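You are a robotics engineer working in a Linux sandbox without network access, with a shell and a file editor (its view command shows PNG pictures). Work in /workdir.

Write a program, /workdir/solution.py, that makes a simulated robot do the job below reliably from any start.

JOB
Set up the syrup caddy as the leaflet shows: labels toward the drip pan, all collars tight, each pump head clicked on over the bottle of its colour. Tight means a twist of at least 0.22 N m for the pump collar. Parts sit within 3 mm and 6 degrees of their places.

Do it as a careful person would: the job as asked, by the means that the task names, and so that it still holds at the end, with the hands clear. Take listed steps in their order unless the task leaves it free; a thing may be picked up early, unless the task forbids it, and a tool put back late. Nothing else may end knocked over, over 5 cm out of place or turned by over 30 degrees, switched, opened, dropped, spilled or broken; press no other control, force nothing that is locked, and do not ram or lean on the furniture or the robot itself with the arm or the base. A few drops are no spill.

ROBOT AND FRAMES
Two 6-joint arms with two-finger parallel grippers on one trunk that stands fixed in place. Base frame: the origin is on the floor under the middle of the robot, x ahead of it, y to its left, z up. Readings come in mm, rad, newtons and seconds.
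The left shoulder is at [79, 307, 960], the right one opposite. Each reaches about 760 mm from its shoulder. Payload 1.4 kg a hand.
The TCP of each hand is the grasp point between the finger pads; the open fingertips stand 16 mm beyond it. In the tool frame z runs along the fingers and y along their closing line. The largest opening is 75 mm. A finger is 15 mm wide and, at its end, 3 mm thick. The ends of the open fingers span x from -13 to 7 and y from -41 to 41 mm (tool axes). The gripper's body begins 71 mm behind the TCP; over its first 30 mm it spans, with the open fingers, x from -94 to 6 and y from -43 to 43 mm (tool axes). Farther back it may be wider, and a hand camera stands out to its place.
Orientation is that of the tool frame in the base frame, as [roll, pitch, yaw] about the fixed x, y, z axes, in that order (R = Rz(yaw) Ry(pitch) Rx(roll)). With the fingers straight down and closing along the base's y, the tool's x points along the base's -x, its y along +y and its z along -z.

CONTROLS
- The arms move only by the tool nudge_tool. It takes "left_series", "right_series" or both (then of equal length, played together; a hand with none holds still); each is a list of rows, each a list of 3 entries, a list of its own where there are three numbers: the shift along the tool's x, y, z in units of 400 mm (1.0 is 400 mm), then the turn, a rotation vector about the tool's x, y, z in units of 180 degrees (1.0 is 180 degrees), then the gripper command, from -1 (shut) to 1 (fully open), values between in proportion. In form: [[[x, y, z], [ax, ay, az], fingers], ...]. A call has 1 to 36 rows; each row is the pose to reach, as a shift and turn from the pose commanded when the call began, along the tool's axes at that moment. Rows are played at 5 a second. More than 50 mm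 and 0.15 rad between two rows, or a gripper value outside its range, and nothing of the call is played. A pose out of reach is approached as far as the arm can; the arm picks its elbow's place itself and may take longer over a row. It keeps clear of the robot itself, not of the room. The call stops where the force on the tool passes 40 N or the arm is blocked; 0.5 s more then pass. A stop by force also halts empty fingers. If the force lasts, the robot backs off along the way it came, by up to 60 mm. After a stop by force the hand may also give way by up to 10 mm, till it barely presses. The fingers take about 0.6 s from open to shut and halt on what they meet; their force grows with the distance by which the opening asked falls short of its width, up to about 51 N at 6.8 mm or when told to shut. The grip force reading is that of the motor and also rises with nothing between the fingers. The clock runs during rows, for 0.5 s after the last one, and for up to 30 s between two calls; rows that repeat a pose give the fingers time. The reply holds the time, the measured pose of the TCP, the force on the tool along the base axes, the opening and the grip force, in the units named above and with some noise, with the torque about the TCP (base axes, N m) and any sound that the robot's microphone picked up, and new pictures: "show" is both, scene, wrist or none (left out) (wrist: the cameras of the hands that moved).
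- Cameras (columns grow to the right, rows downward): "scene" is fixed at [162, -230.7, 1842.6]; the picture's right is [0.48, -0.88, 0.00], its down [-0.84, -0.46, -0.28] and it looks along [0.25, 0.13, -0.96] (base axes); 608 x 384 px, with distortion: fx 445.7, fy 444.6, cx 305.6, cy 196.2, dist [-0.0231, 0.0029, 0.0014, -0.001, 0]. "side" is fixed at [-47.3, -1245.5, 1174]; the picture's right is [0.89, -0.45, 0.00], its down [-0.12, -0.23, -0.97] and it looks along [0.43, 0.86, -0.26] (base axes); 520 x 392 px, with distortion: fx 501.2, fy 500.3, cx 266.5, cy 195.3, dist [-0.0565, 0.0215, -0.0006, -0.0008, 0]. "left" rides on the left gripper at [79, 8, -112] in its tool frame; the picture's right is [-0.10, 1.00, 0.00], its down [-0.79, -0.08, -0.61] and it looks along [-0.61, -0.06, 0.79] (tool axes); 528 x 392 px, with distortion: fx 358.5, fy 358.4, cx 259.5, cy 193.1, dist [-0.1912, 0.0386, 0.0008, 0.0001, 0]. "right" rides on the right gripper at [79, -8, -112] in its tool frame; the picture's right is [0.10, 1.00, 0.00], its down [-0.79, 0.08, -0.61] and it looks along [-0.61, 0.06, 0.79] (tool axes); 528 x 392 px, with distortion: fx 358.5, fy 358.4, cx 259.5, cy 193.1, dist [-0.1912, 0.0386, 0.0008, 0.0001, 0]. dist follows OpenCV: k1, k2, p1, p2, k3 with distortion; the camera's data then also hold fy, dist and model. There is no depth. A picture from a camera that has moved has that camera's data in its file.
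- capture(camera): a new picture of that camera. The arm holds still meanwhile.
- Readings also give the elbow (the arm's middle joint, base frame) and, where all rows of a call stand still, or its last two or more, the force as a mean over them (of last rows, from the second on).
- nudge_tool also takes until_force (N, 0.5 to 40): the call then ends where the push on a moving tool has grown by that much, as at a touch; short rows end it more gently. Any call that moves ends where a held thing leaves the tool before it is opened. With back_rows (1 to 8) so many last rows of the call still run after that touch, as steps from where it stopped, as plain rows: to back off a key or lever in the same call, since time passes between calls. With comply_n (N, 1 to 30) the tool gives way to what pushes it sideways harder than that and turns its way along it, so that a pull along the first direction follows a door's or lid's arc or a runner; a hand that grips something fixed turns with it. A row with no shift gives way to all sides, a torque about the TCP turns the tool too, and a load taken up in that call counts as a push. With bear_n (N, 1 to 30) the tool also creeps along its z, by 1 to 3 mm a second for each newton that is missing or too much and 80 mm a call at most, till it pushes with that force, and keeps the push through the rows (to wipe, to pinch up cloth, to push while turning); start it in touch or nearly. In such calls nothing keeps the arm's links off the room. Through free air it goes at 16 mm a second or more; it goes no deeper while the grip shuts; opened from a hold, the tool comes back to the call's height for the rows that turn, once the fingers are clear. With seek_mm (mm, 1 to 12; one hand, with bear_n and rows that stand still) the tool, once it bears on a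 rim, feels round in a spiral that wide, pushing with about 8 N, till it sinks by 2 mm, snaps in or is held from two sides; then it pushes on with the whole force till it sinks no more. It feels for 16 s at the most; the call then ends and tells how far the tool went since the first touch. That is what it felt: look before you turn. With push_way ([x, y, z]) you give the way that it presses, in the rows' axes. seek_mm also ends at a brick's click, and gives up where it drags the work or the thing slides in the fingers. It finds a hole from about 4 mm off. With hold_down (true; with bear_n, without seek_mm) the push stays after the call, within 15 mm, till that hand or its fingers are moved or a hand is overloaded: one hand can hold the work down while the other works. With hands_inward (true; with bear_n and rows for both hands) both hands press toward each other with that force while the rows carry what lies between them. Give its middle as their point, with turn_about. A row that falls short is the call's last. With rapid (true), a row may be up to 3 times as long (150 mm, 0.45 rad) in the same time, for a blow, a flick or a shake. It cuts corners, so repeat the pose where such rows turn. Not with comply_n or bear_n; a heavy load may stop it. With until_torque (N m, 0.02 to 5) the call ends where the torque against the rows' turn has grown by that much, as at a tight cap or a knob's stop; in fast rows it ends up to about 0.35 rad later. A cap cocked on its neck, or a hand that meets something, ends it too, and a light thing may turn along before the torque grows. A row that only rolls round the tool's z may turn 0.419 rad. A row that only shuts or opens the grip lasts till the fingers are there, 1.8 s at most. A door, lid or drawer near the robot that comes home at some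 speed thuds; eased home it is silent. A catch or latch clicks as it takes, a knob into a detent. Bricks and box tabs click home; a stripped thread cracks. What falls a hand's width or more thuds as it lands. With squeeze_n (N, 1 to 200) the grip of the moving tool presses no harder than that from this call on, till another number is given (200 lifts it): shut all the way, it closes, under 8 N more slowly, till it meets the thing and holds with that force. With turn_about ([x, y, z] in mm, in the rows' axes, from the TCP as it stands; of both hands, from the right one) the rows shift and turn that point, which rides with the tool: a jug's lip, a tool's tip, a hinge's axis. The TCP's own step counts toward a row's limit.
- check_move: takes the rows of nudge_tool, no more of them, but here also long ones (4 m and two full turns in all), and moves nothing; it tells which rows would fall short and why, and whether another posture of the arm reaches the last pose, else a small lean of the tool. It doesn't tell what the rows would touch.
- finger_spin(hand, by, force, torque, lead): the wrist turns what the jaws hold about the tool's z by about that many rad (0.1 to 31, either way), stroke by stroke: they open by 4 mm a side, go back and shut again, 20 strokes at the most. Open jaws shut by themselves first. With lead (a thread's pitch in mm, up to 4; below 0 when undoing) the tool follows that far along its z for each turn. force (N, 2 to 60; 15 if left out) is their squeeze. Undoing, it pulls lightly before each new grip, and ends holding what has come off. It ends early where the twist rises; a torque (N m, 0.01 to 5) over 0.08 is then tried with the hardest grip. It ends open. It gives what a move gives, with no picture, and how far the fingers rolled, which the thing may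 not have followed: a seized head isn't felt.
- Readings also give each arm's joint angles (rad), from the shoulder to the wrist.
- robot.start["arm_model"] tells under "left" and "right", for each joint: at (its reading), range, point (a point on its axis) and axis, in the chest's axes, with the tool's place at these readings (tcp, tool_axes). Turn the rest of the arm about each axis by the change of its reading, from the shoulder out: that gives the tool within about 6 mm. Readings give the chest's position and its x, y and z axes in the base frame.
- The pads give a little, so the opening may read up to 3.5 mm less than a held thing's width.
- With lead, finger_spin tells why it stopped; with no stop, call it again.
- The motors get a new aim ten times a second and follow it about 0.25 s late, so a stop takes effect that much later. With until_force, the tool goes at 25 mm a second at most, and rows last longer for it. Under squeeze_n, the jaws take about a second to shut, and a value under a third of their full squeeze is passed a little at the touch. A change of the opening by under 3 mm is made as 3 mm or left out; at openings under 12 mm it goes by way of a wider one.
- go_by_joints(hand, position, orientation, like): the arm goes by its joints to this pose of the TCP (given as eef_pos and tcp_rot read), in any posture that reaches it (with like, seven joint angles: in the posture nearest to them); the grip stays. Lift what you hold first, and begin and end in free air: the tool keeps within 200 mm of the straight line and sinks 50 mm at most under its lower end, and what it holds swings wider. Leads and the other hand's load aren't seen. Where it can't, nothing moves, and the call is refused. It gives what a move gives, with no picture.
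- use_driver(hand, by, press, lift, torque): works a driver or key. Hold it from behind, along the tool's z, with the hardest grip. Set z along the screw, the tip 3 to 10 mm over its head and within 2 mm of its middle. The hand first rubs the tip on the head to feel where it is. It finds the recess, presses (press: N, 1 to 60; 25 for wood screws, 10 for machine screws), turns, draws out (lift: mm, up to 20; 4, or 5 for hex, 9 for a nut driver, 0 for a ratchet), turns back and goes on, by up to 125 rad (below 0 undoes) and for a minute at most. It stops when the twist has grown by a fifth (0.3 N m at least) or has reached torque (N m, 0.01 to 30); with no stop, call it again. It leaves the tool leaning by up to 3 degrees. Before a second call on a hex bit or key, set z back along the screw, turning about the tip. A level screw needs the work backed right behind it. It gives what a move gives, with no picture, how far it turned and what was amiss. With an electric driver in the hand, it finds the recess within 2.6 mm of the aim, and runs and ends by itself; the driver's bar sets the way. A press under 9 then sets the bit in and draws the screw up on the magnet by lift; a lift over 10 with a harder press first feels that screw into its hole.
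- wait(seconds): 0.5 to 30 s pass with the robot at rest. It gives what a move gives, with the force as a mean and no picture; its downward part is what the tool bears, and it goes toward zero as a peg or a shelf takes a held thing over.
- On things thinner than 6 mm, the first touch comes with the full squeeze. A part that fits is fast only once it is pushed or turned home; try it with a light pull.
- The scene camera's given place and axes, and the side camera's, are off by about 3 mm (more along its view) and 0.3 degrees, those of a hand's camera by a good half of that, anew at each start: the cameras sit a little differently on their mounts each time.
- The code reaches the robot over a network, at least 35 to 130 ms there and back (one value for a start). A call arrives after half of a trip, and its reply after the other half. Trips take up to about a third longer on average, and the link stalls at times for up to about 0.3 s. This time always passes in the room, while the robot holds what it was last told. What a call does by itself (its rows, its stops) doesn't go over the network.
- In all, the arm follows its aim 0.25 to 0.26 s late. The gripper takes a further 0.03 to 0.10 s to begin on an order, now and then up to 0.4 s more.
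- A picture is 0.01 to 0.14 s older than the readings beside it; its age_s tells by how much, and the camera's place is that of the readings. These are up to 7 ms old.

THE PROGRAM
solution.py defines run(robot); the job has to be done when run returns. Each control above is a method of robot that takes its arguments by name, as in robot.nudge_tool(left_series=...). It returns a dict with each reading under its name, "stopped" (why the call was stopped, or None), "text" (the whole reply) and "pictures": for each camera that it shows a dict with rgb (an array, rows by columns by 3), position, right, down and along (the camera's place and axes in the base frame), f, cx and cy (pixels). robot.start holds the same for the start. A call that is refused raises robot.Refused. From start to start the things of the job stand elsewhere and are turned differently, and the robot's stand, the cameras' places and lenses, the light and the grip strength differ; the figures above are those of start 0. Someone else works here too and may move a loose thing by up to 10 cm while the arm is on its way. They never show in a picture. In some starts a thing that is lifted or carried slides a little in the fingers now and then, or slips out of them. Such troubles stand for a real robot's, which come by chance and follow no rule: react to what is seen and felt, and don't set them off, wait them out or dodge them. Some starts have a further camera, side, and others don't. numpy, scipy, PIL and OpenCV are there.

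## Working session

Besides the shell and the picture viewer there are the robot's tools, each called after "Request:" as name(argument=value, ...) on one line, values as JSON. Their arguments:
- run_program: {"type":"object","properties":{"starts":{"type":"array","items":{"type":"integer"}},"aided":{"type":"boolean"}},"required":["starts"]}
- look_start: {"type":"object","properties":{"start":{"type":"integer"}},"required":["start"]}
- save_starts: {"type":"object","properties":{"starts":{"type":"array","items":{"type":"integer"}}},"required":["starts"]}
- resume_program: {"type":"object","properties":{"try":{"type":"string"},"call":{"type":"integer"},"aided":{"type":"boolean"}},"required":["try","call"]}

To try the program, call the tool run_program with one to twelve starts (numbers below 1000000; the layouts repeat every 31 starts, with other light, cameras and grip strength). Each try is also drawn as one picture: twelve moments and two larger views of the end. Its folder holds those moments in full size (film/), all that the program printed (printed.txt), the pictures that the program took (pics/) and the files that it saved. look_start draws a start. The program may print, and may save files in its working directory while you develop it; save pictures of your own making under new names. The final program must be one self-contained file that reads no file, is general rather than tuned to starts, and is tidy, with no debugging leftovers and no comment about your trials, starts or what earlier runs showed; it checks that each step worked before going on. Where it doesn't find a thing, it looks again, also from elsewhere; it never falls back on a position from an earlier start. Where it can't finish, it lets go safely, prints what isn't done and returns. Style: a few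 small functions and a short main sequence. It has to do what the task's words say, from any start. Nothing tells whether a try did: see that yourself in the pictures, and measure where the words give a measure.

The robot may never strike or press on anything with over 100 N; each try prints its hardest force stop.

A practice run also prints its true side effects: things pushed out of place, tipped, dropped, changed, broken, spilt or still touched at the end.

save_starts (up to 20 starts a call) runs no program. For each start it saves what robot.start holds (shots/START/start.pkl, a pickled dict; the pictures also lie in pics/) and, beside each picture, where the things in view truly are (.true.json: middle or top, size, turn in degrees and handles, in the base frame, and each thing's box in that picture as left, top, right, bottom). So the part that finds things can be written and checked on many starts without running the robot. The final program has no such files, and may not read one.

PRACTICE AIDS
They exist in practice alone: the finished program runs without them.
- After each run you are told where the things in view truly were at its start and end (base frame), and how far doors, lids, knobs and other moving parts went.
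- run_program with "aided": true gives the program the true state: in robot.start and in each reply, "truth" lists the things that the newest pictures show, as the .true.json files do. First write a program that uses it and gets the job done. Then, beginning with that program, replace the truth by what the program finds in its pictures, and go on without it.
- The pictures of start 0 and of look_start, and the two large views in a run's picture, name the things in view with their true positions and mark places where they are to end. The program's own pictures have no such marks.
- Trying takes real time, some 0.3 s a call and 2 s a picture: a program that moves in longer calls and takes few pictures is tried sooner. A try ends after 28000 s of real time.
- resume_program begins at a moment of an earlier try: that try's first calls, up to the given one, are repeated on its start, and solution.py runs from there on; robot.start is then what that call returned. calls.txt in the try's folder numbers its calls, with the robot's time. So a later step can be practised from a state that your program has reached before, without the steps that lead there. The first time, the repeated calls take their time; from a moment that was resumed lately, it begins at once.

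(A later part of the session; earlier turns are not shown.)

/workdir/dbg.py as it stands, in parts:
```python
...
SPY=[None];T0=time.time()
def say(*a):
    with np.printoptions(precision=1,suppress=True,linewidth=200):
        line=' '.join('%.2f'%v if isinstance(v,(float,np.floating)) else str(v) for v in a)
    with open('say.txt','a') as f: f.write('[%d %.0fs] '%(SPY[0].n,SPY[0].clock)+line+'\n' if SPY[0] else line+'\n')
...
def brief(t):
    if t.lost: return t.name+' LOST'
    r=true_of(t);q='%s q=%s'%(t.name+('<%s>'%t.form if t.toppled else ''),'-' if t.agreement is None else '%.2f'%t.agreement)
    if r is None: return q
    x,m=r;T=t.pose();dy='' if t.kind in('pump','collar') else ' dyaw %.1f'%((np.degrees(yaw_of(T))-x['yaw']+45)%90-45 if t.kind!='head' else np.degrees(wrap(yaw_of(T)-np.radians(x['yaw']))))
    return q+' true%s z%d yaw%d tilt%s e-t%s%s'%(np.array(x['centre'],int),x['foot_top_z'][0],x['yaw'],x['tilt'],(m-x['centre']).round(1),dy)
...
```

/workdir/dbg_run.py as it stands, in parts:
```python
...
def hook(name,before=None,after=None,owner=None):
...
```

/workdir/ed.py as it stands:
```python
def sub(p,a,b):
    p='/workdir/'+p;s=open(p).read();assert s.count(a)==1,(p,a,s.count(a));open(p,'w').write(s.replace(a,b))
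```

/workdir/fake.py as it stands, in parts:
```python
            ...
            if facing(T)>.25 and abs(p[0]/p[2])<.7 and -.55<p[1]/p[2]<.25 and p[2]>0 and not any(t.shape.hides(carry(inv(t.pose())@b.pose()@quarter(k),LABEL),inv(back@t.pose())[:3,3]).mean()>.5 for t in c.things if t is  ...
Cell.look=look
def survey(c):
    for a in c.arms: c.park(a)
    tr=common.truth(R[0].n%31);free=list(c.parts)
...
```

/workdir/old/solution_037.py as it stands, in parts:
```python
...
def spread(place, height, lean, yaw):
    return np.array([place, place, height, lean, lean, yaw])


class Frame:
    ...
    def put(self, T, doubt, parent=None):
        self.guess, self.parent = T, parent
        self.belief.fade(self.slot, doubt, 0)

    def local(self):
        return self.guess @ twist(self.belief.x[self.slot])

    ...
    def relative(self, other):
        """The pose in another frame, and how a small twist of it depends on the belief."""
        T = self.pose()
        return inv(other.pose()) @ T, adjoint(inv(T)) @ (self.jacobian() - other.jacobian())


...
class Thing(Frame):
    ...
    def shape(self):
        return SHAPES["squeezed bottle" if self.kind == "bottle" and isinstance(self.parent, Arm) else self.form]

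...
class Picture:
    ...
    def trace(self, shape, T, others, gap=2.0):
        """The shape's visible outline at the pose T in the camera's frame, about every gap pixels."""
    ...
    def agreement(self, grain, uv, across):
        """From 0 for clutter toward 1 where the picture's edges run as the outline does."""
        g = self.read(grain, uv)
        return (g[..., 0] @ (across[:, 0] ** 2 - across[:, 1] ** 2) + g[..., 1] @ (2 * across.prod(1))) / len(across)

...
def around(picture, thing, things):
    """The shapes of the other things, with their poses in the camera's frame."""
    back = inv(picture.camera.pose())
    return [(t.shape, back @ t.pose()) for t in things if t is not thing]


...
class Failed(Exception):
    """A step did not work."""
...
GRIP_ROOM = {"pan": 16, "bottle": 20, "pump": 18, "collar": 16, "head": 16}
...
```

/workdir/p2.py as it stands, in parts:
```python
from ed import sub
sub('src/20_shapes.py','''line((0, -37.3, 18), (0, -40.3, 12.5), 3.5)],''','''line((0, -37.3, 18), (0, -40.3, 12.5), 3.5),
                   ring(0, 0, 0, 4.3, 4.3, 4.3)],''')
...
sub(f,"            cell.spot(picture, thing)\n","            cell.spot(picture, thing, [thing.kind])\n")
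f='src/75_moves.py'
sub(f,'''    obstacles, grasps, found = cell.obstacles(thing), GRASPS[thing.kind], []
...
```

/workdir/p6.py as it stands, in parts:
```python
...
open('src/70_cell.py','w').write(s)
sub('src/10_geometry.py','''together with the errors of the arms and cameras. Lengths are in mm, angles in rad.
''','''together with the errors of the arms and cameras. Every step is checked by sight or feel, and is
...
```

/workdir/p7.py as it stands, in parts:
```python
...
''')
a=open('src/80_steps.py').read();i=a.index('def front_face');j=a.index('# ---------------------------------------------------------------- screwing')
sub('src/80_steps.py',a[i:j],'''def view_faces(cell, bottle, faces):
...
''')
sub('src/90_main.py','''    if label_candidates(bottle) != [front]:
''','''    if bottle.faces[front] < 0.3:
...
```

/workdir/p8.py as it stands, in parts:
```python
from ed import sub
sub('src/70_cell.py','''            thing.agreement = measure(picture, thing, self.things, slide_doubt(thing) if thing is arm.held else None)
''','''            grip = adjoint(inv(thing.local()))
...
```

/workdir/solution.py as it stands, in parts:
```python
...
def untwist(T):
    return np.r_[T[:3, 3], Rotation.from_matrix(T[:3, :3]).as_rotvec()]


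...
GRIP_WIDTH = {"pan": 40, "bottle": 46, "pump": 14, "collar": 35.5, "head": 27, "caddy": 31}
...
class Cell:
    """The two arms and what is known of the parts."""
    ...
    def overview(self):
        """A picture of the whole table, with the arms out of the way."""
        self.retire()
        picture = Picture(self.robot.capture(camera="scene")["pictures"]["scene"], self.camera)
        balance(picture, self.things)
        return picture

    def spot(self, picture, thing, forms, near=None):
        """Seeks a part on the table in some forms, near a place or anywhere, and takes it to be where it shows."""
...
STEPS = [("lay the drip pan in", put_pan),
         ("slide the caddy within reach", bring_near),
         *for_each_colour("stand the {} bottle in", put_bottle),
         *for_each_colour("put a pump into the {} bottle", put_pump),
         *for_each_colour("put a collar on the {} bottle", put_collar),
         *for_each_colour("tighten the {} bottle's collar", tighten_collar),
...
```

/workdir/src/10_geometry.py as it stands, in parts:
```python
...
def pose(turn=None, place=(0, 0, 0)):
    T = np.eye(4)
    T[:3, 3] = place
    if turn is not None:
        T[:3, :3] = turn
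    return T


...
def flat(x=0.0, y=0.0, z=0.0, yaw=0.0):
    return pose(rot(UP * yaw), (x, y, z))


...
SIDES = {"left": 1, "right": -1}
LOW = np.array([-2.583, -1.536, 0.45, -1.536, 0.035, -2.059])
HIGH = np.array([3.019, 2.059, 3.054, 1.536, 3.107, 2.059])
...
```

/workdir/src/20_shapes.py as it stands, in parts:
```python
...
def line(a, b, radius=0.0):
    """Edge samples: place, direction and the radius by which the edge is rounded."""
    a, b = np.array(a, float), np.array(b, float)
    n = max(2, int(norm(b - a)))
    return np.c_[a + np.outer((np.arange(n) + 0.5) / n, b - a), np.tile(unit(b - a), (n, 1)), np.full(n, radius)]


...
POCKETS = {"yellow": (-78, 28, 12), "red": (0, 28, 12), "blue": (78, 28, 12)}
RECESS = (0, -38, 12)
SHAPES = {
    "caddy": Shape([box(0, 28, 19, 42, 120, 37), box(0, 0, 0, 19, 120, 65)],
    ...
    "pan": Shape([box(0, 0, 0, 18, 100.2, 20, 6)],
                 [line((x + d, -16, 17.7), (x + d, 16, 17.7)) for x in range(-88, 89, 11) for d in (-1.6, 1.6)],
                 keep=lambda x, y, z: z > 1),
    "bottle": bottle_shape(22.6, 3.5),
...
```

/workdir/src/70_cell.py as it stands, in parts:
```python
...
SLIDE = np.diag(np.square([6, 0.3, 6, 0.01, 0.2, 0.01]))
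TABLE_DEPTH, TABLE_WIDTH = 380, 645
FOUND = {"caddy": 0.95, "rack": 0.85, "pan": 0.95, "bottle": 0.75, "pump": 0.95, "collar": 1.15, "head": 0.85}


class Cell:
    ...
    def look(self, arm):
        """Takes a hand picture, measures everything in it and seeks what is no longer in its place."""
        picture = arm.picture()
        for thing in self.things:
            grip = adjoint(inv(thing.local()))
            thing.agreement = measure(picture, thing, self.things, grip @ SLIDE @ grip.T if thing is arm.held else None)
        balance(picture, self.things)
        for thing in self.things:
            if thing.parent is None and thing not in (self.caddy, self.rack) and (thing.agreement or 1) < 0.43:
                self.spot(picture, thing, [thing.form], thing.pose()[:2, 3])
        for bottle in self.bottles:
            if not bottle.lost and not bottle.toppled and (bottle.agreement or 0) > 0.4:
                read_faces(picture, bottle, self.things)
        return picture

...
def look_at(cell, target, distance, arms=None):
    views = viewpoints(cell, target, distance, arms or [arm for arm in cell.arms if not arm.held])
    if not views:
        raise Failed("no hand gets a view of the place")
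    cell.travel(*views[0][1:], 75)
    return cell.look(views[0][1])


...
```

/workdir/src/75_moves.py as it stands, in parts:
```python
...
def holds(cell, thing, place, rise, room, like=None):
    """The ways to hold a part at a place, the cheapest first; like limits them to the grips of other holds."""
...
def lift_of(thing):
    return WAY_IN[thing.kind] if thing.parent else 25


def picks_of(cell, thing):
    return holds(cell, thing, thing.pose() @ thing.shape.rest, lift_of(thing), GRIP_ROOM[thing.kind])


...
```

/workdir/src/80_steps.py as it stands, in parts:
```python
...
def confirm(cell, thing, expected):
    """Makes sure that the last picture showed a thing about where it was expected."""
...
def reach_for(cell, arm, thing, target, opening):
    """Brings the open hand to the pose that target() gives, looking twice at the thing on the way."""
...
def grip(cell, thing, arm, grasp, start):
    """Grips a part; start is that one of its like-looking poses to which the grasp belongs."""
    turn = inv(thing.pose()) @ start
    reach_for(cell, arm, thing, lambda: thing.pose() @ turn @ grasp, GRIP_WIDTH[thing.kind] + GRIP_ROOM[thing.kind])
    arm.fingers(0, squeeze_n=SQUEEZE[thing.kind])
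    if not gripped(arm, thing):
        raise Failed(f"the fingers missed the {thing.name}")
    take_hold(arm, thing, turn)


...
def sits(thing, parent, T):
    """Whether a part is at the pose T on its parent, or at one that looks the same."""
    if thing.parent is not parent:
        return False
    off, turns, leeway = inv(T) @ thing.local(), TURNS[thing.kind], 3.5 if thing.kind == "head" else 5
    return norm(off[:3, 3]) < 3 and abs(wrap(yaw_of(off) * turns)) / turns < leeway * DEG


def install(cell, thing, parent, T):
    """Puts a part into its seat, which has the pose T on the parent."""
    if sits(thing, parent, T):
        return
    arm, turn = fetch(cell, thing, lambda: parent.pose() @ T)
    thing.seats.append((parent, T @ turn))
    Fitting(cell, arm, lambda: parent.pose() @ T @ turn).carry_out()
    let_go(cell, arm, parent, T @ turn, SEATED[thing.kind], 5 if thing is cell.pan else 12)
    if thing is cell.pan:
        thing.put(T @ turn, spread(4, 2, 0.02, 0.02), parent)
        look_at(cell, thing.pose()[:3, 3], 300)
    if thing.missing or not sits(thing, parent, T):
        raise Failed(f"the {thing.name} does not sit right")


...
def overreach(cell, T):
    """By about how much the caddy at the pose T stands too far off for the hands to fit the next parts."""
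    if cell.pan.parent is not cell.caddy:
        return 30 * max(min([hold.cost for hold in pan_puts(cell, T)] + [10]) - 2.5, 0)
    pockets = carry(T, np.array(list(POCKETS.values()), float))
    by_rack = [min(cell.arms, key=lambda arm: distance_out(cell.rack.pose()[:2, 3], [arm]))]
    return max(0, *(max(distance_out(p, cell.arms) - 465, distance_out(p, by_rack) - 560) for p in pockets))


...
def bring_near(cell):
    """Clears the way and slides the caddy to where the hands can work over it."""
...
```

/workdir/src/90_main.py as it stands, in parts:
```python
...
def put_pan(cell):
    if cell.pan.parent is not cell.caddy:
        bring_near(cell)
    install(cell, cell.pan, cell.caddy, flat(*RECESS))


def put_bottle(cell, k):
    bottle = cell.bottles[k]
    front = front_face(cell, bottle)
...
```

```bash
cd /workdir && cat > p9.py <<'E'
from ed import sub
sub('src/10_geometry.py','-1.536, 0.45, -1.536','-1.536, 0.6, -1.536')
sub('src/70_cell.py','''            if thing.parent is None and thing not in (self.caddy, self.rack) and (thing.agreement or 1) < 0.43:
''','''            if thing.parent is None and thing.kind not in LONG and (thing.agreement or 1) < 0.43:
''')
sub('src/70_cell.py','''TABLE_DEPTH, TABLE_WIDTH = 380, 645
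''','''TABLE_DEPTH, TABLE_WIDTH = 380, 645
LONG = ("caddy", "rack", "pan")  # a close picture shows too little of these to tell where they have gone
''')
sub('src/75_moves.py','''def picks_of(cell, thing):
    return holds(cell, thing, thing.pose() @ thing.shape.rest, lift_of(thing), GRIP_ROOM[thing.kind])
''','''def finger_room(thing):
    """By how much the fingers open wider than a part; the caddy leaves little room beside the pan."""
    return 4 if thing.kind == "pan" and thing.parent else GRIP_ROOM[thing.kind]


def picks_of(cell, thing):
    return holds(cell, thing, thing.pose() @ thing.shape.rest, lift_of(thing), finger_room(thing))
''')
sub('src/80_steps.py','GRIP_WIDTH[thing.kind] + GRIP_ROOM[thing.kind])','GRIP_WIDTH[thing.kind] + finger_room(thing))')
sub('src/80_steps.py','''    if thing is cell.pan:
        thing.put(T @ turn, spread(4, 2, 0.02, 0.02), parent)
        look_at(cell, thing.pose()[:3, 3], 300)
    if thing.missing or not sits(thing, parent, T):
        raise Failed(f"the {thing.name} does not sit right")
''','''    if not sits(thing, parent, T):
        raise Failed(f"the {thing.name} does not sit right")


def view_pan(cell):
    """Measures the pan from afar. Its bars all look alike, so it is also tried some bars farther along."""
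    pan = cell.pan
    pan.put(pan.local(), spread(4, 2, 0.02, 0.02), pan.parent)
    picture = look_at(cell, pan.pose()[:3, 3], 300)
    confirm(cell, pan, pan.pose())
    T, others = pan.relative(picture.camera)[0], around(picture, pan, cell.things)

    def score(bars):
        uv, across = picture.trace(pan.shape, T @ flat(bars * BAR_PITCH), others, 1)[:2]
        return picture.agreement(picture.grain, uv, across) - 0.018 * np.sqrt(abs(bars))

    pan.guess = pan.guess @ flat(max(range(-4, 5), key=score) * BAR_PITCH)
''')
sub('src/20_shapes.py','RECESS = (0, -38, 12)\n','RECESS, BAR_PITCH = (0, -38, 12), 11\n')
sub('src/20_shapes.py','''                 [line((x + d, -16, 17.7), (x + d, 16, 17.7)) for x in range(-88, 89, 11) for d in (-1.6, 1.6)],
''','''                 [line((x + d, -16, 17.7), (x + d, 16, 17.7)) for x in range(-88, 89, BAR_PITCH) for d in (-1.6, 1.6)],
''')
sub('src/90_main.py','''    install(cell, cell.pan, cell.caddy, flat(*RECESS))
''','''    install(cell, cell.pan, cell.caddy, flat(*RECESS))
    view_pan(cell)
    if not sits(cell.pan, cell.caddy, flat(*RECESS)):
        raise Failed("the pan does not lie in its recess")
''')
E
python3 p9.py
python3 - <<'E'
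from ed import sub
sub('fake.py',"Cell.look=look\n","Cell.look=look\ndef view_pan(c): look_at(c,c.pan.pose()[:3,3],300)\n")
E
awk 'length>120' src/*.py; ./f.sh "range(0,31,2)" "range(1,31,2)"
```

```text
0 931s 93p cpu18 pa:r10 DRAG[-45 -40] over5 pu:r40 Tr15/149
1 1051s 110p cpu40 pa:r10 DRAG[-120   20] over0 pa:r10 pu:r40
2 998s 101p cpu23 pa:r15 DRAG[-90 -20] over9 DRAG[-30   0] over0
3 958s 96p cpu26 pa:r20 DRAG[-120  -40] over0 Tr15/150 he:l15
4 940s 94p cpu18 pa:r10 DRAG[-60 -40] over6 co:l5 Tr15/140
5 1002s 101p cpu24 pa:r20 DRAG[-165  -20] over0
6 908s 89p cpu16 pa:r15 DRAG[-90   0] over0
7 996s 101p cpu32 pa:r25 DRAG[-150    0] over0 he:l15 he:l5
8 854s 83p cpu15 pa:r10 DRAG[-30   0] over0
9 932s 92p cpu18 pa:r10 DRAG[-45   0] over0
10 961s 96p cpu29 pa:l25 DRAG[-150  -40] over0 he:l15 he:r25 he:l35(6)
11 971s 98p cpu30 DRAG[-30 -60] over12 pa:r25 DRAG[-180    0] over0 Tr15/150 he:l20(6)
12 944s 94p cpu21 pa:r15 DRAG[-150  -60] over0
13 975s 98p cpu19 DRAG[-30   0] over0 pa:r20 DRAG[-60   0] over0
14 1076s 113p cpu29 DRAG[-30   0] over0 pa:r15 DRAG[-120    0] over0 bo:l50 Tr15/150
15 1084s 112p cpu29 DRAG[-30 -20] over0 pa:r10 DRAG[-120  -20] over0 bo:l50(6)
16 948s 94p cpu19 pa:r10 DRAG[-75   0] over0 pu:r40 he:l40
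17 935s 92p cpu19 pa:r15 DRAG[-90   0] over0
18 961s 94p cpu23 pa:r15 DRAG[-165    0] over0
19 943s 92p cpu18 pa:r15 DRAG[-105  -40] over2(6) Tr15/140
20 1034s 107p cpu27 DRAG[-60 -60] over0 pa:r25 DRAG[-150    0] over19 Tr25/140 he:l35(11) he:l20(7)
21 990s 101p cpu26 pa:r15 DRAG[-75   0] over0 pa:r25 DRAG[-30 -20] over0 Tr15/150 he:l45(6)
22 943s 93p cpu37 pa:r25 DRAG[-150   20] over3 Tl15/150 he:l15 he:l35(6) he:l10(11) he:r30
23 928s 92p cpu18 pa:r15 DRAG[-120    0] over0
24 886s 90p cpu17 pa:r10 DRAG[-15 -20] over0 he:r10
25 998s 101p cpu23 pa:r10 DRAG[-30   0] over0 pa:r15 DRAG[-120  -20] over0 bo:l40(6) he:r10
26 1100s 116p cpu29 DRAG[-15  20] over0 pa:r30 DRAG[-105 -100] over28 bo:l40 bo:l5 pu:r40 Tl25/140 Tr25/130 he:l20(7) he:r20(9) he:r20(7)
27 997s 101p cpu23 pa:r15 DRAG[-60 -60] over0
28 1019s 106p cpu27 pa:r10 DRAG[-30   0] over0 co:r45(7) he:l45
29 1029s 104p cpu33 pa:r15(6) DRAG[-75 -40] over0 pa:r20 co:l5
30 901s 89p cpu15 pa:r10 DRAG[-30   0] over0
```

```bash
cd /workdir && cat > e_pan.py <<'E'

del STEPS[1:]
INJ=[]
def inject(r,c,t,m):
    if t.kind=='pan' and m.final and not INJ:
        k=int(abs(SPY[0].start['left_eef_pos'][0])*10)%6;d=[22,-22,33,-33,22,-22][k];INJ.append(d)
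        t.guess=t.guess@flat(d);say('INJECT',d)
hook('pick',None,inject)
hook('view_pan',None,lambda r,c:say('VIEW',(untwist(inv(flat(*RECESS))@c.pan.local()@flat(yaw=np.pi*(c.pan.local()[0,0]<0)))*[1,1,1,57,57,57]).round(1),brief(c.pan)))
E
cat src/*.py dbg.py dbg_run.py e_pan.py > solution.py && python3 -m py_compile solution.py
```

```text
(no output)
```

Request:
run_program(starts=[45,46,47,52,57,60], aided=true)

```text
start 45: the program ran to its end; ended at 160 s after 93 calls; force stops 0; side effects: none; picture: runs/041_start45/film.png
truly, at the start (base frame, mm): syrup caddy middle [588.0, -128.0, 761.0], turned -77.0 degrees; yellow syrup bottle middle [669.0, 61.0, 803.0], turned 91.0 degrees; syrup pump middle [435.0, -331.0, 819.0], turned -91.0 degrees; red syrup bottle middle [495.0, 129.0, 803.0], turned 104.0 degrees; syrup pump middle [495.0, -331.0, 819.0], turned -91.0 degrees; blue syrup bottle middle [395.0, 229.0, 803.0], turned -60.0 degrees; syrup pump middle [555.0, -332.0, 819.0], turned -91.0 degrees; steel drip pan middle [419.0, -70.0, 749.0], turned -91.0 degrees; pump collar middle [364.0, 81.0, 748.0], turned 116.0 degrees; yellow pump head middle [378.0, 322.0, 752.0], turned 103.0 degrees; pump collar middle [550.0, 200.0, 748.0], turned 166.0 degrees; red pump head middle [583.0, 125.0, 752.0], turned -40.0 degrees; pump collar middle [348.0, -28.0, 748.0], turned -152.0 degrees; blue pump head middle [481.0, 278.0, 752.0], turned 144.0 degrees; white welcome box right lid wing middle [444.0, 462.0, 741.0], turned to 0.0 degrees (shut 90.0, open 0.0); white welcome box right back ear middle [435.0, 576.0, 741.0], turned to 0.0 degrees (shut 90.0, open 0.0)
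truly, at the end (base frame, mm): syrup caddy middle [521.0, -134.0, 761.0], turned -81.0 degrees; yellow syrup bottle middle [669.0, 61.0, 803.0], turned 91.0 degrees; syrup pump middle [435.0, -331.0, 819.0], turned -91.0 degrees; red syrup bottle middle [495.0, 129.0, 803.0], turned 104.0 degrees; syrup pump middle [495.0, -331.0, 819.0], turned -91.0 degrees; blue syrup bottle middle [395.0, 229.0, 803.0], turned -60.0 degrees; syrup pump middle [555.0, -332.0, 819.0], turned -91.0 degrees; steel drip pan middle [487.0, -161.0, 765.0], turned -81.0 degrees; pump collar middle [364.0, 81.0, 748.0], turned 116.0 degrees; yellow pump head middle [378.0, 322.0, 752.0], turned 103.0 degrees; pump collar middle [550.0, 200.0, 748.0], turned 166.0 degrees; red pump head middle [583.0, 125.0, 752.0], turned -40.0 degrees; pump collar middle [348.0, -28.0, 748.0], turned -152.0 degrees; blue pump head middle [481.0, 278.0, 752.0], turned 144.0 degrees; white welcome box right lid wing middle [444.0, 462.0, 741.0], turned to 0.0 degrees (shut 90.0, open 0.0); white welcome box right back ear middle [435.0, 576.0, 741.0], turned to 0.0 degrees (shut 90.0, open 0.0)
truly, parts that move: white welcome box right lid wing turns from 90 (shut) to 0 (open) degrees: 0 at the start, 0 to 0 on the way, 0 at the end; white welcome box right back ear turns from 90 (shut) to 0 (open) degrees: 0 at the start, 0 to 0 on the way, 0 at the end; white welcome box lid flap turns from 90 (shut) to 0 (open) degrees: 0 at the start, 0 to 0 on the way, 0 at the end
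Trouble in the step 'lay the drip pan in': the pan does not lie in its recess
Trouble in the step 'lay the drip pan in': there is no way to reach the pan or its place
Trouble in the step 'lay the drip pan in': there is no way to reach the pan or its place
Trouble in the step 'lay the drip pan in': there is no way to reach the pan or its place
Trouble in the step 'lay the drip pan in': there is no way to reach the pan or its place
Not done: lay the drip pan in

start 46: the program ran to its end; ended at 509 s after 305 calls; force stops 0; side effects: none; picture: runs/041_start46/film.png
truly, at the start (base frame, mm): syrup caddy middle [596.0, -144.0, 761.0], turned -77.0 degrees; yellow syrup bottle middle [669.0, 32.0, 803.0], turned 90.0 degrees; syrup pump middle [440.0, -383.0, 819.0], turned -84.0 degrees; red syrup bottle middle [513.0, 190.0, 803.0], turned 0.0 degrees; syrup pump middle [500.0, -376.0, 819.0], turned -84.0 degrees; blue syrup bottle middle [562.0, 79.0, 803.0], turned -180.0 degrees; syrup pump middle [560.0, -370.0, 819.0], turned -84.0 degrees; steel drip pan middle [401.0, -168.0, 749.0], turned 78.0 degrees; pump collar middle [425.0, 311.0, 748.0], turned 97.0 degrees; yellow pump head middle [454.0, -16.0, 752.0], turned -48.0 degrees; pump collar middle [550.0, 274.0, 748.0], turned -180.0 degrees; red pump head middle [402.0, 159.0, 752.0], turned -6.0 degrees; pump collar middle [467.0, 251.0, 748.0], turned 8.0 degrees; blue pump head middle [593.0, 188.0, 752.0], turned 166.0 degrees; white welcome box right lid wing middle [444.0, 462.0, 741.0], turned to 0.0 degrees (shut 90.0, open 0.0); white welcome box right back ear middle [435.0, 576.0, 741.0], turned to 0.0 degrees (shut 90.0, open 0.0)
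truly, at the end (base frame, mm): syrup caddy middle [536.0, -140.0, 761.0], turned -75.0 degrees; yellow syrup bottle middle [669.0, 32.0, 803.0], turned 90.0 degrees; syrup pump middle [440.0, -383.0, 819.0], turned -84.0 degrees; red syrup bottle middle [513.0, 190.0, 803.0], turned 0.0 degrees; syrup pump middle [500.0, -376.0, 819.0], turned -84.0 degrees; blue syrup bottle middle [562.0, 79.0, 803.0], turned -180.0 degrees; syrup pump middle [560.0, -370.0, 819.0], turned -84.0 degrees; steel drip pan middle [372.0, -147.0, 749.0], turned 90.0 degrees; pump collar middle [425.0, 311.0, 748.0], turned 97.0 degrees; yellow pump head middle [454.0, -16.0, 752.0], turned -48.0 degrees; pump collar middle [550.0, 274.0, 748.0], turned -180.0 degrees; red pump head middle [402.0, 159.0, 752.0], turned -6.0 degrees; pump collar middle [467.0, 251.0, 748.0], turned 8.0 degrees; blue pump head middle [593.0, 188.0, 752.0], turned 166.0 degrees; white welcome box right lid wing middle [444.0, 462.0, 741.0], turned to 0.0 degrees (shut 90.0, open 0.0); white welcome box right back ear middle [435.0, 576.0, 741.0], turned to 0.0 degrees (shut 90.0, open 0.0)
truly, parts that move: white welcome box right lid wing turns from 90 (shut) to 0 (open) degrees: 0 at the start, 0 to 0 on the way, 0 at the end; white welcome box right back ear turns from 90 (shut) to 0 (open) degrees: 0 at the start, 0 to 0 on the way, 0 at the end; white welcome box lid flap turns from 90 (shut) to 0 (open) degrees: 0 at the start, 0 to 0 on the way, 0 at the end
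Trouble in the step 'lay the drip pan in': the caddy does not show where it was
Trouble in the step 'lay the drip pan in': the pan does not go into its recess
Trouble in the step 'lay the drip pan in': the pan does not go into its recess
Trouble in the step 'lay the drip pan in': the pan does not go into its recess
Trouble in the step 'lay the drip pan in': the pan does not go into its recess
Not done: lay the drip pan in

start 47: the program ran to its end; ended at 118 s after 61 calls; force stops 0; side effects: none; picture: runs/041_start47/film.png
truly, at the start (base frame, mm): syrup caddy middle [547.0, -265.0, 761.0], turned -83.0 degrees; yellow syrup bottle middle [569.0, -43.0, 803.0], turned -104.0 degrees; syrup pump middle [468.0, -467.0, 819.0], turned -91.0 degrees; red syrup bottle middle [495.0, 157.0, 803.0], turned 89.0 degrees; syrup pump middle [528.0, -468.0, 819.0], turned -91.0 degrees; blue syrup bottle middle [492.0, -50.0, 803.0], turned 38.0 degrees; syrup pump middle [588.0, -470.0, 819.0], turned -91.0 degrees; steel drip pan middle [382.0, -158.0, 749.0], turned -71.0 degrees; pump collar middle [339.0, 221.0, 748.0], turned -31.0 degrees; yellow pump head middle [608.0, 58.0, 752.0], turned -3.0 degrees; pump collar middle [398.0, 7.0, 748.0], turned 110.0 degrees; red pump head middle [344.0, 99.0, 752.0], turned -94.0 degrees; pump collar middle [415.0, 199.0, 748.0], turned 157.0 degrees; blue pump head middle [455.0, 34.0, 752.0], turned -178.0 degrees; white welcome box right back ear middle [385.0, 476.0, 741.0], turned to 0.0 degrees (shut 90.0, open 0.0); white welcome box right lid wing middle [394.0, 362.0, 741.0], turned to 0.0 degrees (shut 90.0, open 0.0)
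truly, at the end (base frame, mm): syrup caddy middle [544.0, -266.0, 761.0], turned -84.0 degrees; yellow syrup bottle middle [569.0, -43.0, 803.0], turned -104.0 degrees; syrup pump middle [468.0, -467.0, 819.0], turned -91.0 degrees; red syrup bottle middle [495.0, 157.0, 803.0], turned 89.0 degrees; syrup pump middle [528.0, -468.0, 819.0], turned -91.0 degrees; blue syrup bottle middle [492.0, -50.0, 803.0], turned 38.0 degrees; syrup pump middle [588.0, -470.0, 819.0], turned -91.0 degrees; steel drip pan middle [509.0, -287.0, 765.0], turned 97.0 degrees; pump collar middle [339.0, 221.0, 748.0], turned -31.0 degrees; yellow pump head middle [608.0, 58.0, 752.0], turned -3.0 degrees; pump collar middle [398.0, 7.0, 748.0], turned 110.0 degrees; red pump head middle [344.0, 99.0, 752.0], turned -94.0 degrees; pump collar middle [415.0, 199.0, 748.0], turned 157.0 degrees; blue pump head middle [455.0, 34.0, 752.0], turned -178.0 degrees; white welcome box right back ear middle [385.0, 476.0, 741.0], turned to 0.0 degrees (shut 90.0, open 0.0); white welcome box right side middle [385.0, 592.0, 741.0], turned to 0.0 degrees (shut 90.0, open 0.0)
truly, parts that move: white welcome box right back ear turns from 90 (shut) to 0 (open) degrees: 0 at the start, 0 to 0 on the way, 0 at the end; white welcome box right lid wing turns from 90 (shut) to 0 (open) degrees: 0 at the start, 0 to 0 on the way, 0 at the end; white welcome box right side turns from 90 (shut) to 0 (open) degrees: 0 at the start, 0 to 0 on the way, 0 at the end; white welcome box lid flap turns from 90 (shut) to 0 (open) degrees: 0 at the start, 0 to 0 on the way, 0 at the end
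Trouble in the step 'lay the drip pan in': the pan does not lie in its recess
Trouble in the step 'lay the drip pan in': there is no way to reach the pan or its place
Trouble in the step 'lay the drip pan in': there is no way to reach the pan or its place
Trouble in the step 'lay the drip pan in': there is no way to reach the pan or its place
Trouble in the step 'lay the drip pan in': there is no way to reach the pan or its place
Not done: lay the drip pan in

start 52: the program ran to its end; ended at 174 s after 108 calls; force stops 0; side effects: none; picture: runs/041_start52/film.png
truly, at the start (base frame, mm): syrup caddy middle [555.0, -86.0, 761.0], turned 85.0 degrees; yellow syrup bottle middle [554.0, 101.0, 803.0], turned 23.0 degrees; syrup pump middle [440.0, -329.0, 819.0], turned -90.0 degrees; red syrup bottle middle [494.0, 227.0, 803.0], turned 101.0 degrees; syrup pump middle [500.0, -329.0, 819.0], turned -90.0 degrees; blue syrup bottle middle [392.0, 347.0, 803.0], turned -154.0 degrees; syrup pump middle [560.0, -329.0, 819.0], turned -90.0 degrees; steel drip pan middle [378.0, -81.0, 749.0], turned 59.0 degrees; pump collar middle [340.0, 239.0, 748.0], turned -33.0 degrees; yellow pump head middle [633.0, 107.0, 752.0], turned -179.0 degrees; pump collar middle [401.0, 112.0, 748.0], turned 70.0 degrees; red pump head middle [616.0, 182.0, 752.0], turned 0.0 degrees; pump collar middle [560.0, 232.0, 748.0], turned 170.0 degrees; blue pump head middle [322.0, 170.0, 752.0], turned 41.0 degrees; pump rack middle [500.0, -329.0, 796.0], turned 0.0 degrees; white welcome box lid flap middle [495.0, 409.0, 741.0], turned to 0.0 degrees (shut 90.0, open 0.0)
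truly, at the end (base frame, mm): syrup caddy middle [499.0, -91.0, 761.0], turned 84.0 degrees; yellow syrup bottle middle [554.0, 101.0, 803.0], turned 23.0 degrees; syrup pump middle [440.0, -329.0, 819.0], turned -90.0 degrees; red syrup bottle middle [494.0, 227.0, 803.0], turned 101.0 degrees; syrup pump middle [500.0, -329.0, 819.0], turned -90.0 degrees; blue syrup bottle middle [392.0, 347.0, 803.0], turned -154.0 degrees; syrup pump middle [560.0, -329.0, 819.0], turned -90.0 degrees; steel drip pan middle [537.0, -95.0, 761.0], turned 84.0 degrees; pump collar middle [340.0, 239.0, 748.0], turned -33.0 degrees; yellow pump head middle [633.0, 107.0, 752.0], turned -179.0 degrees; pump collar middle [401.0, 112.0, 748.0], turned 70.0 degrees; red pump head middle [616.0, 182.0, 752.0], turned 0.0 degrees; pump collar middle [560.0, 232.0, 748.0], turned 170.0 degrees; blue pump head middle [322.0, 170.0, 752.0], turned 41.0 degrees; white welcome box right lid wing middle [394.0, 512.0, 741.0], turned to 0.0 degrees (shut 90.0, open 0.0); white welcome box right back ear middle [385.0, 626.0, 741.0], turned to 0.0 degrees (shut 90.0, open 0.0)
truly, parts that move: white welcome box lid flap turns from 90 (shut) to 0 (open) degrees: 0 at the start, 0 to 0 on the way, 0 at the end; white welcome box right lid wing turns from 90 (shut) to 0 (open) degrees: 0 at the start, 0 to 0 on the way, 0 at the end; white welcome box right back ear turns from 90 (shut) to 0 (open) degrees: 0 at the start, 0 to 0 on the way, 0 at the end
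Trouble in the step 'lay the drip pan in': the pan does not lie in its recess

start 57: the program ran to its end; ended at 219 s after 130 calls; force stops 0; side effects: none; picture: runs/041_start57/film.png
truly, at the start (base frame, mm): syrup caddy middle [560.0, 64.0, 761.0], turned -101.0 degrees; yellow syrup bottle middle [651.0, 292.0, 803.0], turned 52.0 degrees; syrup pump middle [444.0, -275.0, 819.0], turned -92.0 degrees; red syrup bottle middle [564.0, 331.0, 803.0], turned 97.0 degrees; syrup pump middle [504.0, -277.0, 819.0], turned -92.0 degrees; blue syrup bottle middle [462.0, 273.0, 803.0], turned 153.0 degrees; syrup pump middle [564.0, -279.0, 819.0], turned -92.0 degrees; steel drip pan middle [524.0, -156.0, 749.0], turned -19.0 degrees; pump collar middle [431.0, 139.0, 748.0], turned 70.0 degrees; yellow pump head middle [546.0, 252.0, 752.0], turned -93.0 degrees; pump collar middle [411.0, 356.0, 748.0], turned 102.0 degrees; red pump head middle [382.0, -15.0, 752.0], turned 38.0 degrees; pump collar middle [414.0, 59.0, 748.0], turned -132.0 degrees; blue pump head middle [377.0, 278.0, 752.0], turned -175.0 degrees; white welcome box right lid wing middle [445.0, 562.0, 741.0], turned to 0.0 degrees (shut 90.0, open 0.0); pump rack middle [504.0, -277.0, 796.0], turned -2.0 degrees
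truly, at the end (base frame, mm): syrup caddy middle [544.0, 77.0, 761.0], turned -102.0 degrees; yellow syrup bottle middle [651.0, 292.0, 803.0], turned 52.0 degrees; syrup pump middle [444.0, -275.0, 819.0], turned -92.0 degrees; red syrup bottle middle [564.0, 331.0, 803.0], turned 97.0 degrees; syrup pump middle [504.0, -277.0, 819.0], turned -92.0 degrees; blue syrup bottle middle [462.0, 273.0, 803.0], turned 153.0 degrees; syrup pump middle [564.0, -279.0, 819.0], turned -92.0 degrees; steel drip pan middle [507.0, 86.0, 761.0], turned 78.0 degrees; pump collar middle [431.0, 139.0, 748.0], turned 70.0 degrees; yellow pump head middle [546.0, 252.0, 752.0], turned -93.0 degrees; pump collar middle [411.0, 356.0, 748.0], turned 102.0 degrees; red pump head middle [382.0, -15.0, 752.0], turned 38.0 degrees; pump collar middle [414.0, 59.0, 748.0], turned -132.0 degrees; blue pump head middle [377.0, 278.0, 752.0], turned -175.0 degrees; white welcome box right lid wing middle [445.0, 562.0, 741.0], turned to 0.0 degrees (shut 90.0, open 0.0); white welcome box right back ear middle [435.0, 676.0, 741.0], turned to 0.0 degrees (shut 90.0, open 0.0)
truly, parts that move: white welcome box right lid wing turns from 90 (shut) to 0 (open) degrees: 0 at the start, 0 to 0 on the way, 0 at the end; white welcome box right back ear turns from 90 (shut) to 0 (open) degrees: 0 at the start, 0 to 0 on the way, 0 at the end; white welcome box lid flap turns from 90 (shut) to 0 (open) degrees: 0 at the start, 0 to 0 on the way, 0 at the end
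Trouble in the step 'lay the drip pan in': the pan does not lie in its recess

start 60: the program ran to its end; ended at 238 s after 140 calls; force stops 0; side effects: none; picture: runs/041_start60/film.png
truly, at the start (base frame, mm): syrup caddy middle [544.0, -73.0, 761.0], turned 97.0 degrees; yellow syrup bottle middle [358.0, 258.0, 803.0], turned -179.0 degrees; syrup pump middle [414.0, -313.0, 819.0], turned -90.0 degrees; red syrup bottle middle [576.0, 269.0, 803.0], turned -2.0 degrees; syrup pump middle [474.0, -313.0, 819.0], turned -90.0 degrees; blue syrup bottle middle [445.0, 121.0, 803.0], turned -52.0 degrees; syrup pump middle [534.0, -313.0, 819.0], turned -90.0 degrees; steel drip pan middle [402.0, -28.0, 749.0], turned -95.0 degrees; pump collar middle [346.0, 378.0, 748.0], turned -63.0 degrees; yellow pump head middle [510.0, 324.0, 752.0], turned -30.0 degrees; pump collar middle [308.0, -8.0, 748.0], turned 127.0 degrees; red pump head middle [336.0, 164.0, 752.0], turned 123.0 degrees; pump collar middle [313.0, -141.0, 748.0], turned 60.0 degrees; blue pump head middle [587.0, 104.0, 752.0], turned -74.0 degrees; pump rack middle [474.0, -313.0, 796.0], turned 0.0 degrees; white welcome box lid flap middle [495.0, 409.0, 741.0], turned to 0.0 degrees (shut 90.0, open 0.0)
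truly, at the end (base frame, mm): syrup caddy middle [469.0, -97.0, 761.0], turned 101.0 degrees; yellow syrup bottle middle [358.0, 258.0, 803.0], turned -179.0 degrees; syrup pump middle [414.0, -313.0, 819.0], turned -90.0 degrees; red syrup bottle middle [576.0, 269.0, 803.0], turned -2.0 degrees; syrup pump middle [474.0, -313.0, 819.0], turned -90.0 degrees; blue syrup bottle middle [445.0, 121.0, 803.0], turned -52.0 degrees; syrup pump middle [534.0, -313.0, 819.0], turned -90.0 degrees; steel drip pan middle [506.0, -90.0, 761.0], turned -79.0 degrees; pump collar middle [346.0, 378.0, 748.0], turned -63.0 degrees; yellow pump head middle [510.0, 324.0, 752.0], turned -30.0 degrees; pump collar middle [308.0, -8.0, 748.0], turned 127.0 degrees; red pump head middle [336.0, 164.0, 752.0], turned 123.0 degrees; pump collar middle [313.0, -141.0, 748.0], turned 60.0 degrees; blue pump head middle [587.0, 104.0, 752.0], turned -74.0 degrees; white welcome box right lid wing middle [394.0, 512.0, 741.0], turned to 0.0 degrees (shut 90.0, open 0.0); white welcome box right back ear middle [385.0, 626.0, 741.0], turned to 0.0 degrees (shut 90.0, open 0.0)
truly, parts that move: white welcome box lid flap turns from 90 (shut) to 0 (open) degrees: 0 at the start, 0 to 0 on the way, 0 at the end; white welcome box right lid wing turns from 90 (shut) to 0 (open) degrees: 0 at the start, 0 to 0 on the way, 0 at the end; white welcome box right back ear turns from 90 (shut) to 0 (open) degrees: 0 at the start, 0 to 0 on the way, 0 at the end
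Trouble in the step 'lay the drip pan in': the pan does not lie in its recess
```

```bash
cd /workdir; for s in 45 46 47 52 57 60; do echo "--- $s"; grep -E "INJECT|VIEW|XX|pick pan|drag |fitted|reached" runs/041_start$s/say.txt | cut -c1-170; done
```

```text
--- 45
[12 27s] pick pan right tilt 15 cost 5.49 to [ 380. -174.  740.]
[18 40s]   reached miss [ 1.  -0.8 -1. ]
[28 54s] drag [-75.   0.]
[34 65s]   reached miss [-0.4  0.1 -0.2]
[46 82s] pick pan right tilt 15 cost 3.08 to [ 502. -133.  752.]
[52 92s]   reached miss [ 0.1  0.1 -1.1]
[54 96s] INJECT 22
[84 144s]   fitted [ 2.9  0.7 -2.3  0.2 -0.   0.2] tip[ 505.8 -152.6  761.8] lag[ 0.3 -3.5 -8.9] F[-2.4, 0.6, 2.8] M[-0.12, 0.05, -0.01] w39.5
[91 153s] VIEW [20.4  0.3  2.4 -1.3 -1.5  0.3] pan q=0.68 true[ 487 -161  765] z752 yaw-81 tilt2 e-t[19.1  8.8 -1.7] dyaw 1.4
[91 153s] XX the pan does not lie in its recess
[91 153s] XX there is no way to reach the pan or its place
[91 153s] XX there is no way to reach the pan or its place
[91 153s] XX there is no way to reach the pan or its place
[91 153s] XX there is no way to reach the pan or its place
--- 46
[12 28s] drag [-45.   0.]
[15 33s] XX the caddy does not show where it was
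[18 39s] pick pan right tilt 15 cost 2.99 to [ 509. -145.  752.]
[24 52s]   reached miss [ 0.5 -0.2 -0.4]
[26 55s] INJECT -22
[79 143s] XX the pan does not go into its recess
[89 157s] pick pan right tilt 15 cost 3.02 to [ 507. -144.  752.]
[95 165s]   reached miss [ 0.   0.1 -0.5]
[150 255s] XX the pan does not go into its recess
[160 269s] pick pan right tilt 10 cost 3.03 to [ 506. -145.  752.]
[166 277s]   reached miss [-0.5  0.7  0.3]
[221 367s] XX the pan does not go into its recess
[231 381s] pick pan right tilt 10 cost 3.03 to [ 505. -145.  752.]
[237 389s]   reached miss [0.7 0.  1.1]
[293 489s] XX the pan does not go into its recess
--- 47
[12 29s] pick pan right tilt 10 cost 2.89 to [ 513. -269.  752.]
[18 39s]   reached miss [ 0.4  0.2 -0.3]
[20 43s] INJECT -22
[52 102s]   fitted [-4.9 -1.9  1.4 -0.4  1.   0.1] tip[ 512.5 -283.9  765.8] lag[-15.4   3.1 -16.8] F[0.1, -0.4, 4.7] M[0.02, -0.12, -0.09] w39.7
[59 111s] VIEW [17.   1.8  2.  -1.3 -1.3  0.5] pan q=0.79 true[ 509 -287  765] z752 yaw97 tilt2 e-t[ 7.   1.6 -2.1] dyaw 0.1
[59 111s] XX the pan does not lie in its recess
[59 111s] XX there is no way to reach the pan or its place
[59 111s] XX there is no way to reach the pan or its place
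[59 111s] XX there is no way to reach the pan or its place
[59 111s] XX there is no way to reach the pan or its place
--- 52
[12 27s] pick pan right tilt 15 cost 4.99 to [360. -78. 740.]
[20 41s]   reached miss [ 0.1 -1.1  0.9]
[30 54s] drag [-60.   0.]
[37 67s]   reached miss [0.3 0.4 1.3]
[49 83s] pick pan right tilt 20 cost 2.79 to [526. -94. 752.]
[55 92s]   reached miss [ 0.7 -1.3  0.1]
[57 95s] INJECT 33
[71 119s]   fitted [-3.  -0.4  0.5 -0.1  0.2 -0.5] tip[ 523.1 -127.9  763.8] lag[-3.3  5.8 -2. ] F[1.9, -1.2, 1.7] M[0.03, -0.05, -0.04] w40.0
[78 128s] VIEW [-34.2  -1.3   1.5  -0.2   1.5   0.6] pan q=0.75 true[ 533 -129  765] z752 yaw85 tilt2 e-t[-9.2  1.4 -2.6] dyaw -0.4
[78 128s] XX the pan does not lie in its recess
[78 128s] pick pan right tilt 18 cost 3.88 to [526. -94. 752.]
[85 139s]   reached miss [ 0.1 -0.7  0. ]
[99 161s]   fitted [-1.1  1.  -0.8  0.1 -0.3  0. ] tip[525.5 -95.5 762.3] lag[-0.5  3.4  2.3] F[2.8, -0.5, 0.2] M[0.09, 0.02, 0.01] w39.3
[106 170s] VIEW [-0.8 -0.5 -0.2 -0.1 -0.1 -0.2] pan q=0.86 true[537 -95 761] z752 yaw84 tilt0 e-t[-10.4   0.5  -0.4] dyaw -0.2
--- 57
[12 26s] drag [-15.  20.]
[20 42s]   reached miss [ 1.  -0.7 -0.3]
[30 54s] pick pan right tilt 30 cost 6.05 to [512.  89. 752.]
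[40 71s]   reached miss [1.2 1.  0.6]
[42 74s] INJECT -22
[92 158s]   fitted [-1.7  2.9 -1.4  0.5  0.7  0.3] tip[508.5  89.  763. ] lag[ -1.5  -5.  -13. ] F[-2.9, -1.1, 1.1] M[0.02, -0.16, -0.01] w39.8
[99 171s] VIEW [-25.5  -1.5   3.5   0.4   1.7  -0.7] pan q=0.56 true[513 109 765] z752 yaw78 tilt2 e-t[ 0.9  6.9 -0.2] dyaw -0.4
[99 171s] XX the pan does not lie in its recess
[99 171s] pick pan left tilt 18 cost 4.27 to [510.  91. 752.]
[108 184s]   reached miss [-1.4  0.7 -0.9]
[121 206s]   fitted [-0.2 -0.8 -0.4 -0.1  0.4 -0. ] tip[509.9  90.  763.6] lag[ -3.2   2.3 -11.4] F[-0.5, 0.5, 1.2] M[0.03, -0.05, -0.01] w39.3
[128 215s] VIEW [-0.6 -2.2  0.2  0.4  0.3  0.4] pan q=0.62 true[507  86 761] z752 yaw78 tilt0 e-t[1.1 5.6 0.7] dyaw 0.7
--- 60
[12 28s] pick pan right tilt 10 cost 5.90 to [ 320. -280.  740.]
[19 43s]   reached miss [-0.3 -0.8  0.7]
[29 59s] drag [-75. -40.]
[37 74s]   reached miss [2.2 0.2 2.3]
[49 91s] drag [-15.   0.]
[55 100s]   reached miss [0.8 1.  0.4]
[65 112s] pick pan right tilt 20 cost 3.20 to [504. -88. 752.]
[71 122s]   reached miss [0.7 0.2 1. ]
[73 126s] INJECT -22
[106 184s]   fitted [ 2.7  0.4  1.3  0.2 -0.5  0.2] tip[498.4 -65.9 765.2] lag[-15.1   9.3 -15.3] F[2.5, -1.0, 4.3] M[-0.07, 0.13, 0.07] w39.5
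[113 193s] VIEW [23.2 -1.1  2.1 -0.  -2.1 -0.5] pan q=0.74 true[502 -67 765] z752 yaw-79 tilt2 e-t[-1.2  1.9 -1.9] dyaw -0.3
[113 193s] XX the pan does not lie in its recess
[113 193s] pick pan right tilt 22 cost 4.09 to [504. -88. 752.]
[119 204s]   reached miss [-0.3 -1.1 -1.1]
[131 224s]   fitted [-0.2  0.9 -1.2  0.2  0.1 -0. ] tip[503.9 -87.4 762.6] lag[-0.8  3.6  2.7] F[-1.2, -1.9, -1.9] M[0.06, 0.01, -0.02] w39.5
[138 234s] VIEW [ 0.1 -0.9 -0.8  0.3 -0.1 -0.2] pan q=0.80 true[506 -90 761] z752 yaw-79 tilt0 e-t[-0.2  2.6 -1. ] dyaw -0.1
```

```bash
cd /workdir && cat > p10.py <<'E'
from ed import sub
sub('src/75_moves.py','''    """By how much the fingers open wider than a part; the caddy leaves little room beside the pan."""
    return 4 if thing.kind == "pan" and thing.parent else GRIP_ROOM[thing.kind]
''','''    """The room that the fingers want round a part; beside the pan in the caddy they have to edge their way in."""
    return -2 if thing.kind == "pan" and thing.parent else GRIP_ROOM[thing.kind]
''')
sub('src/80_steps.py','''    turn = inv(thing.pose()) @ start
    reach_for(cell, arm, thing, lambda: thing.pose() @ turn @ grasp, GRIP_WIDTH[thing.kind] + finger_room(thing))
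''','''    turn, opening = inv(thing.pose()) @ start, GRIP_WIDTH[thing.kind] + max(finger_room(thing), 5)
    reach_for(cell, arm, thing, lambda: thing.pose() @ turn @ grasp, opening)
''')
sub('src/90_main.py','''    if cell.pan.parent is not cell.caddy:
        bring_near(cell)
''','''    if cell.pan.parent is not cell.caddy:
        bring_near(cell)
        cell.spot(cell.overview(), cell.pan, ["pan"])
''')
sub('fake.py',"Cell.look=look\n","Cell.look=look\nCell.spot=lambda *a:None\nCell.overview=Cell.retire\n")
E
python3 p10.py && cat src/*.py dbg.py dbg_run.py e_pan.py > solution.py && python3 -m py_compile solution.py; awk 'length>120' src/*.py
```

```text
(no output)
```

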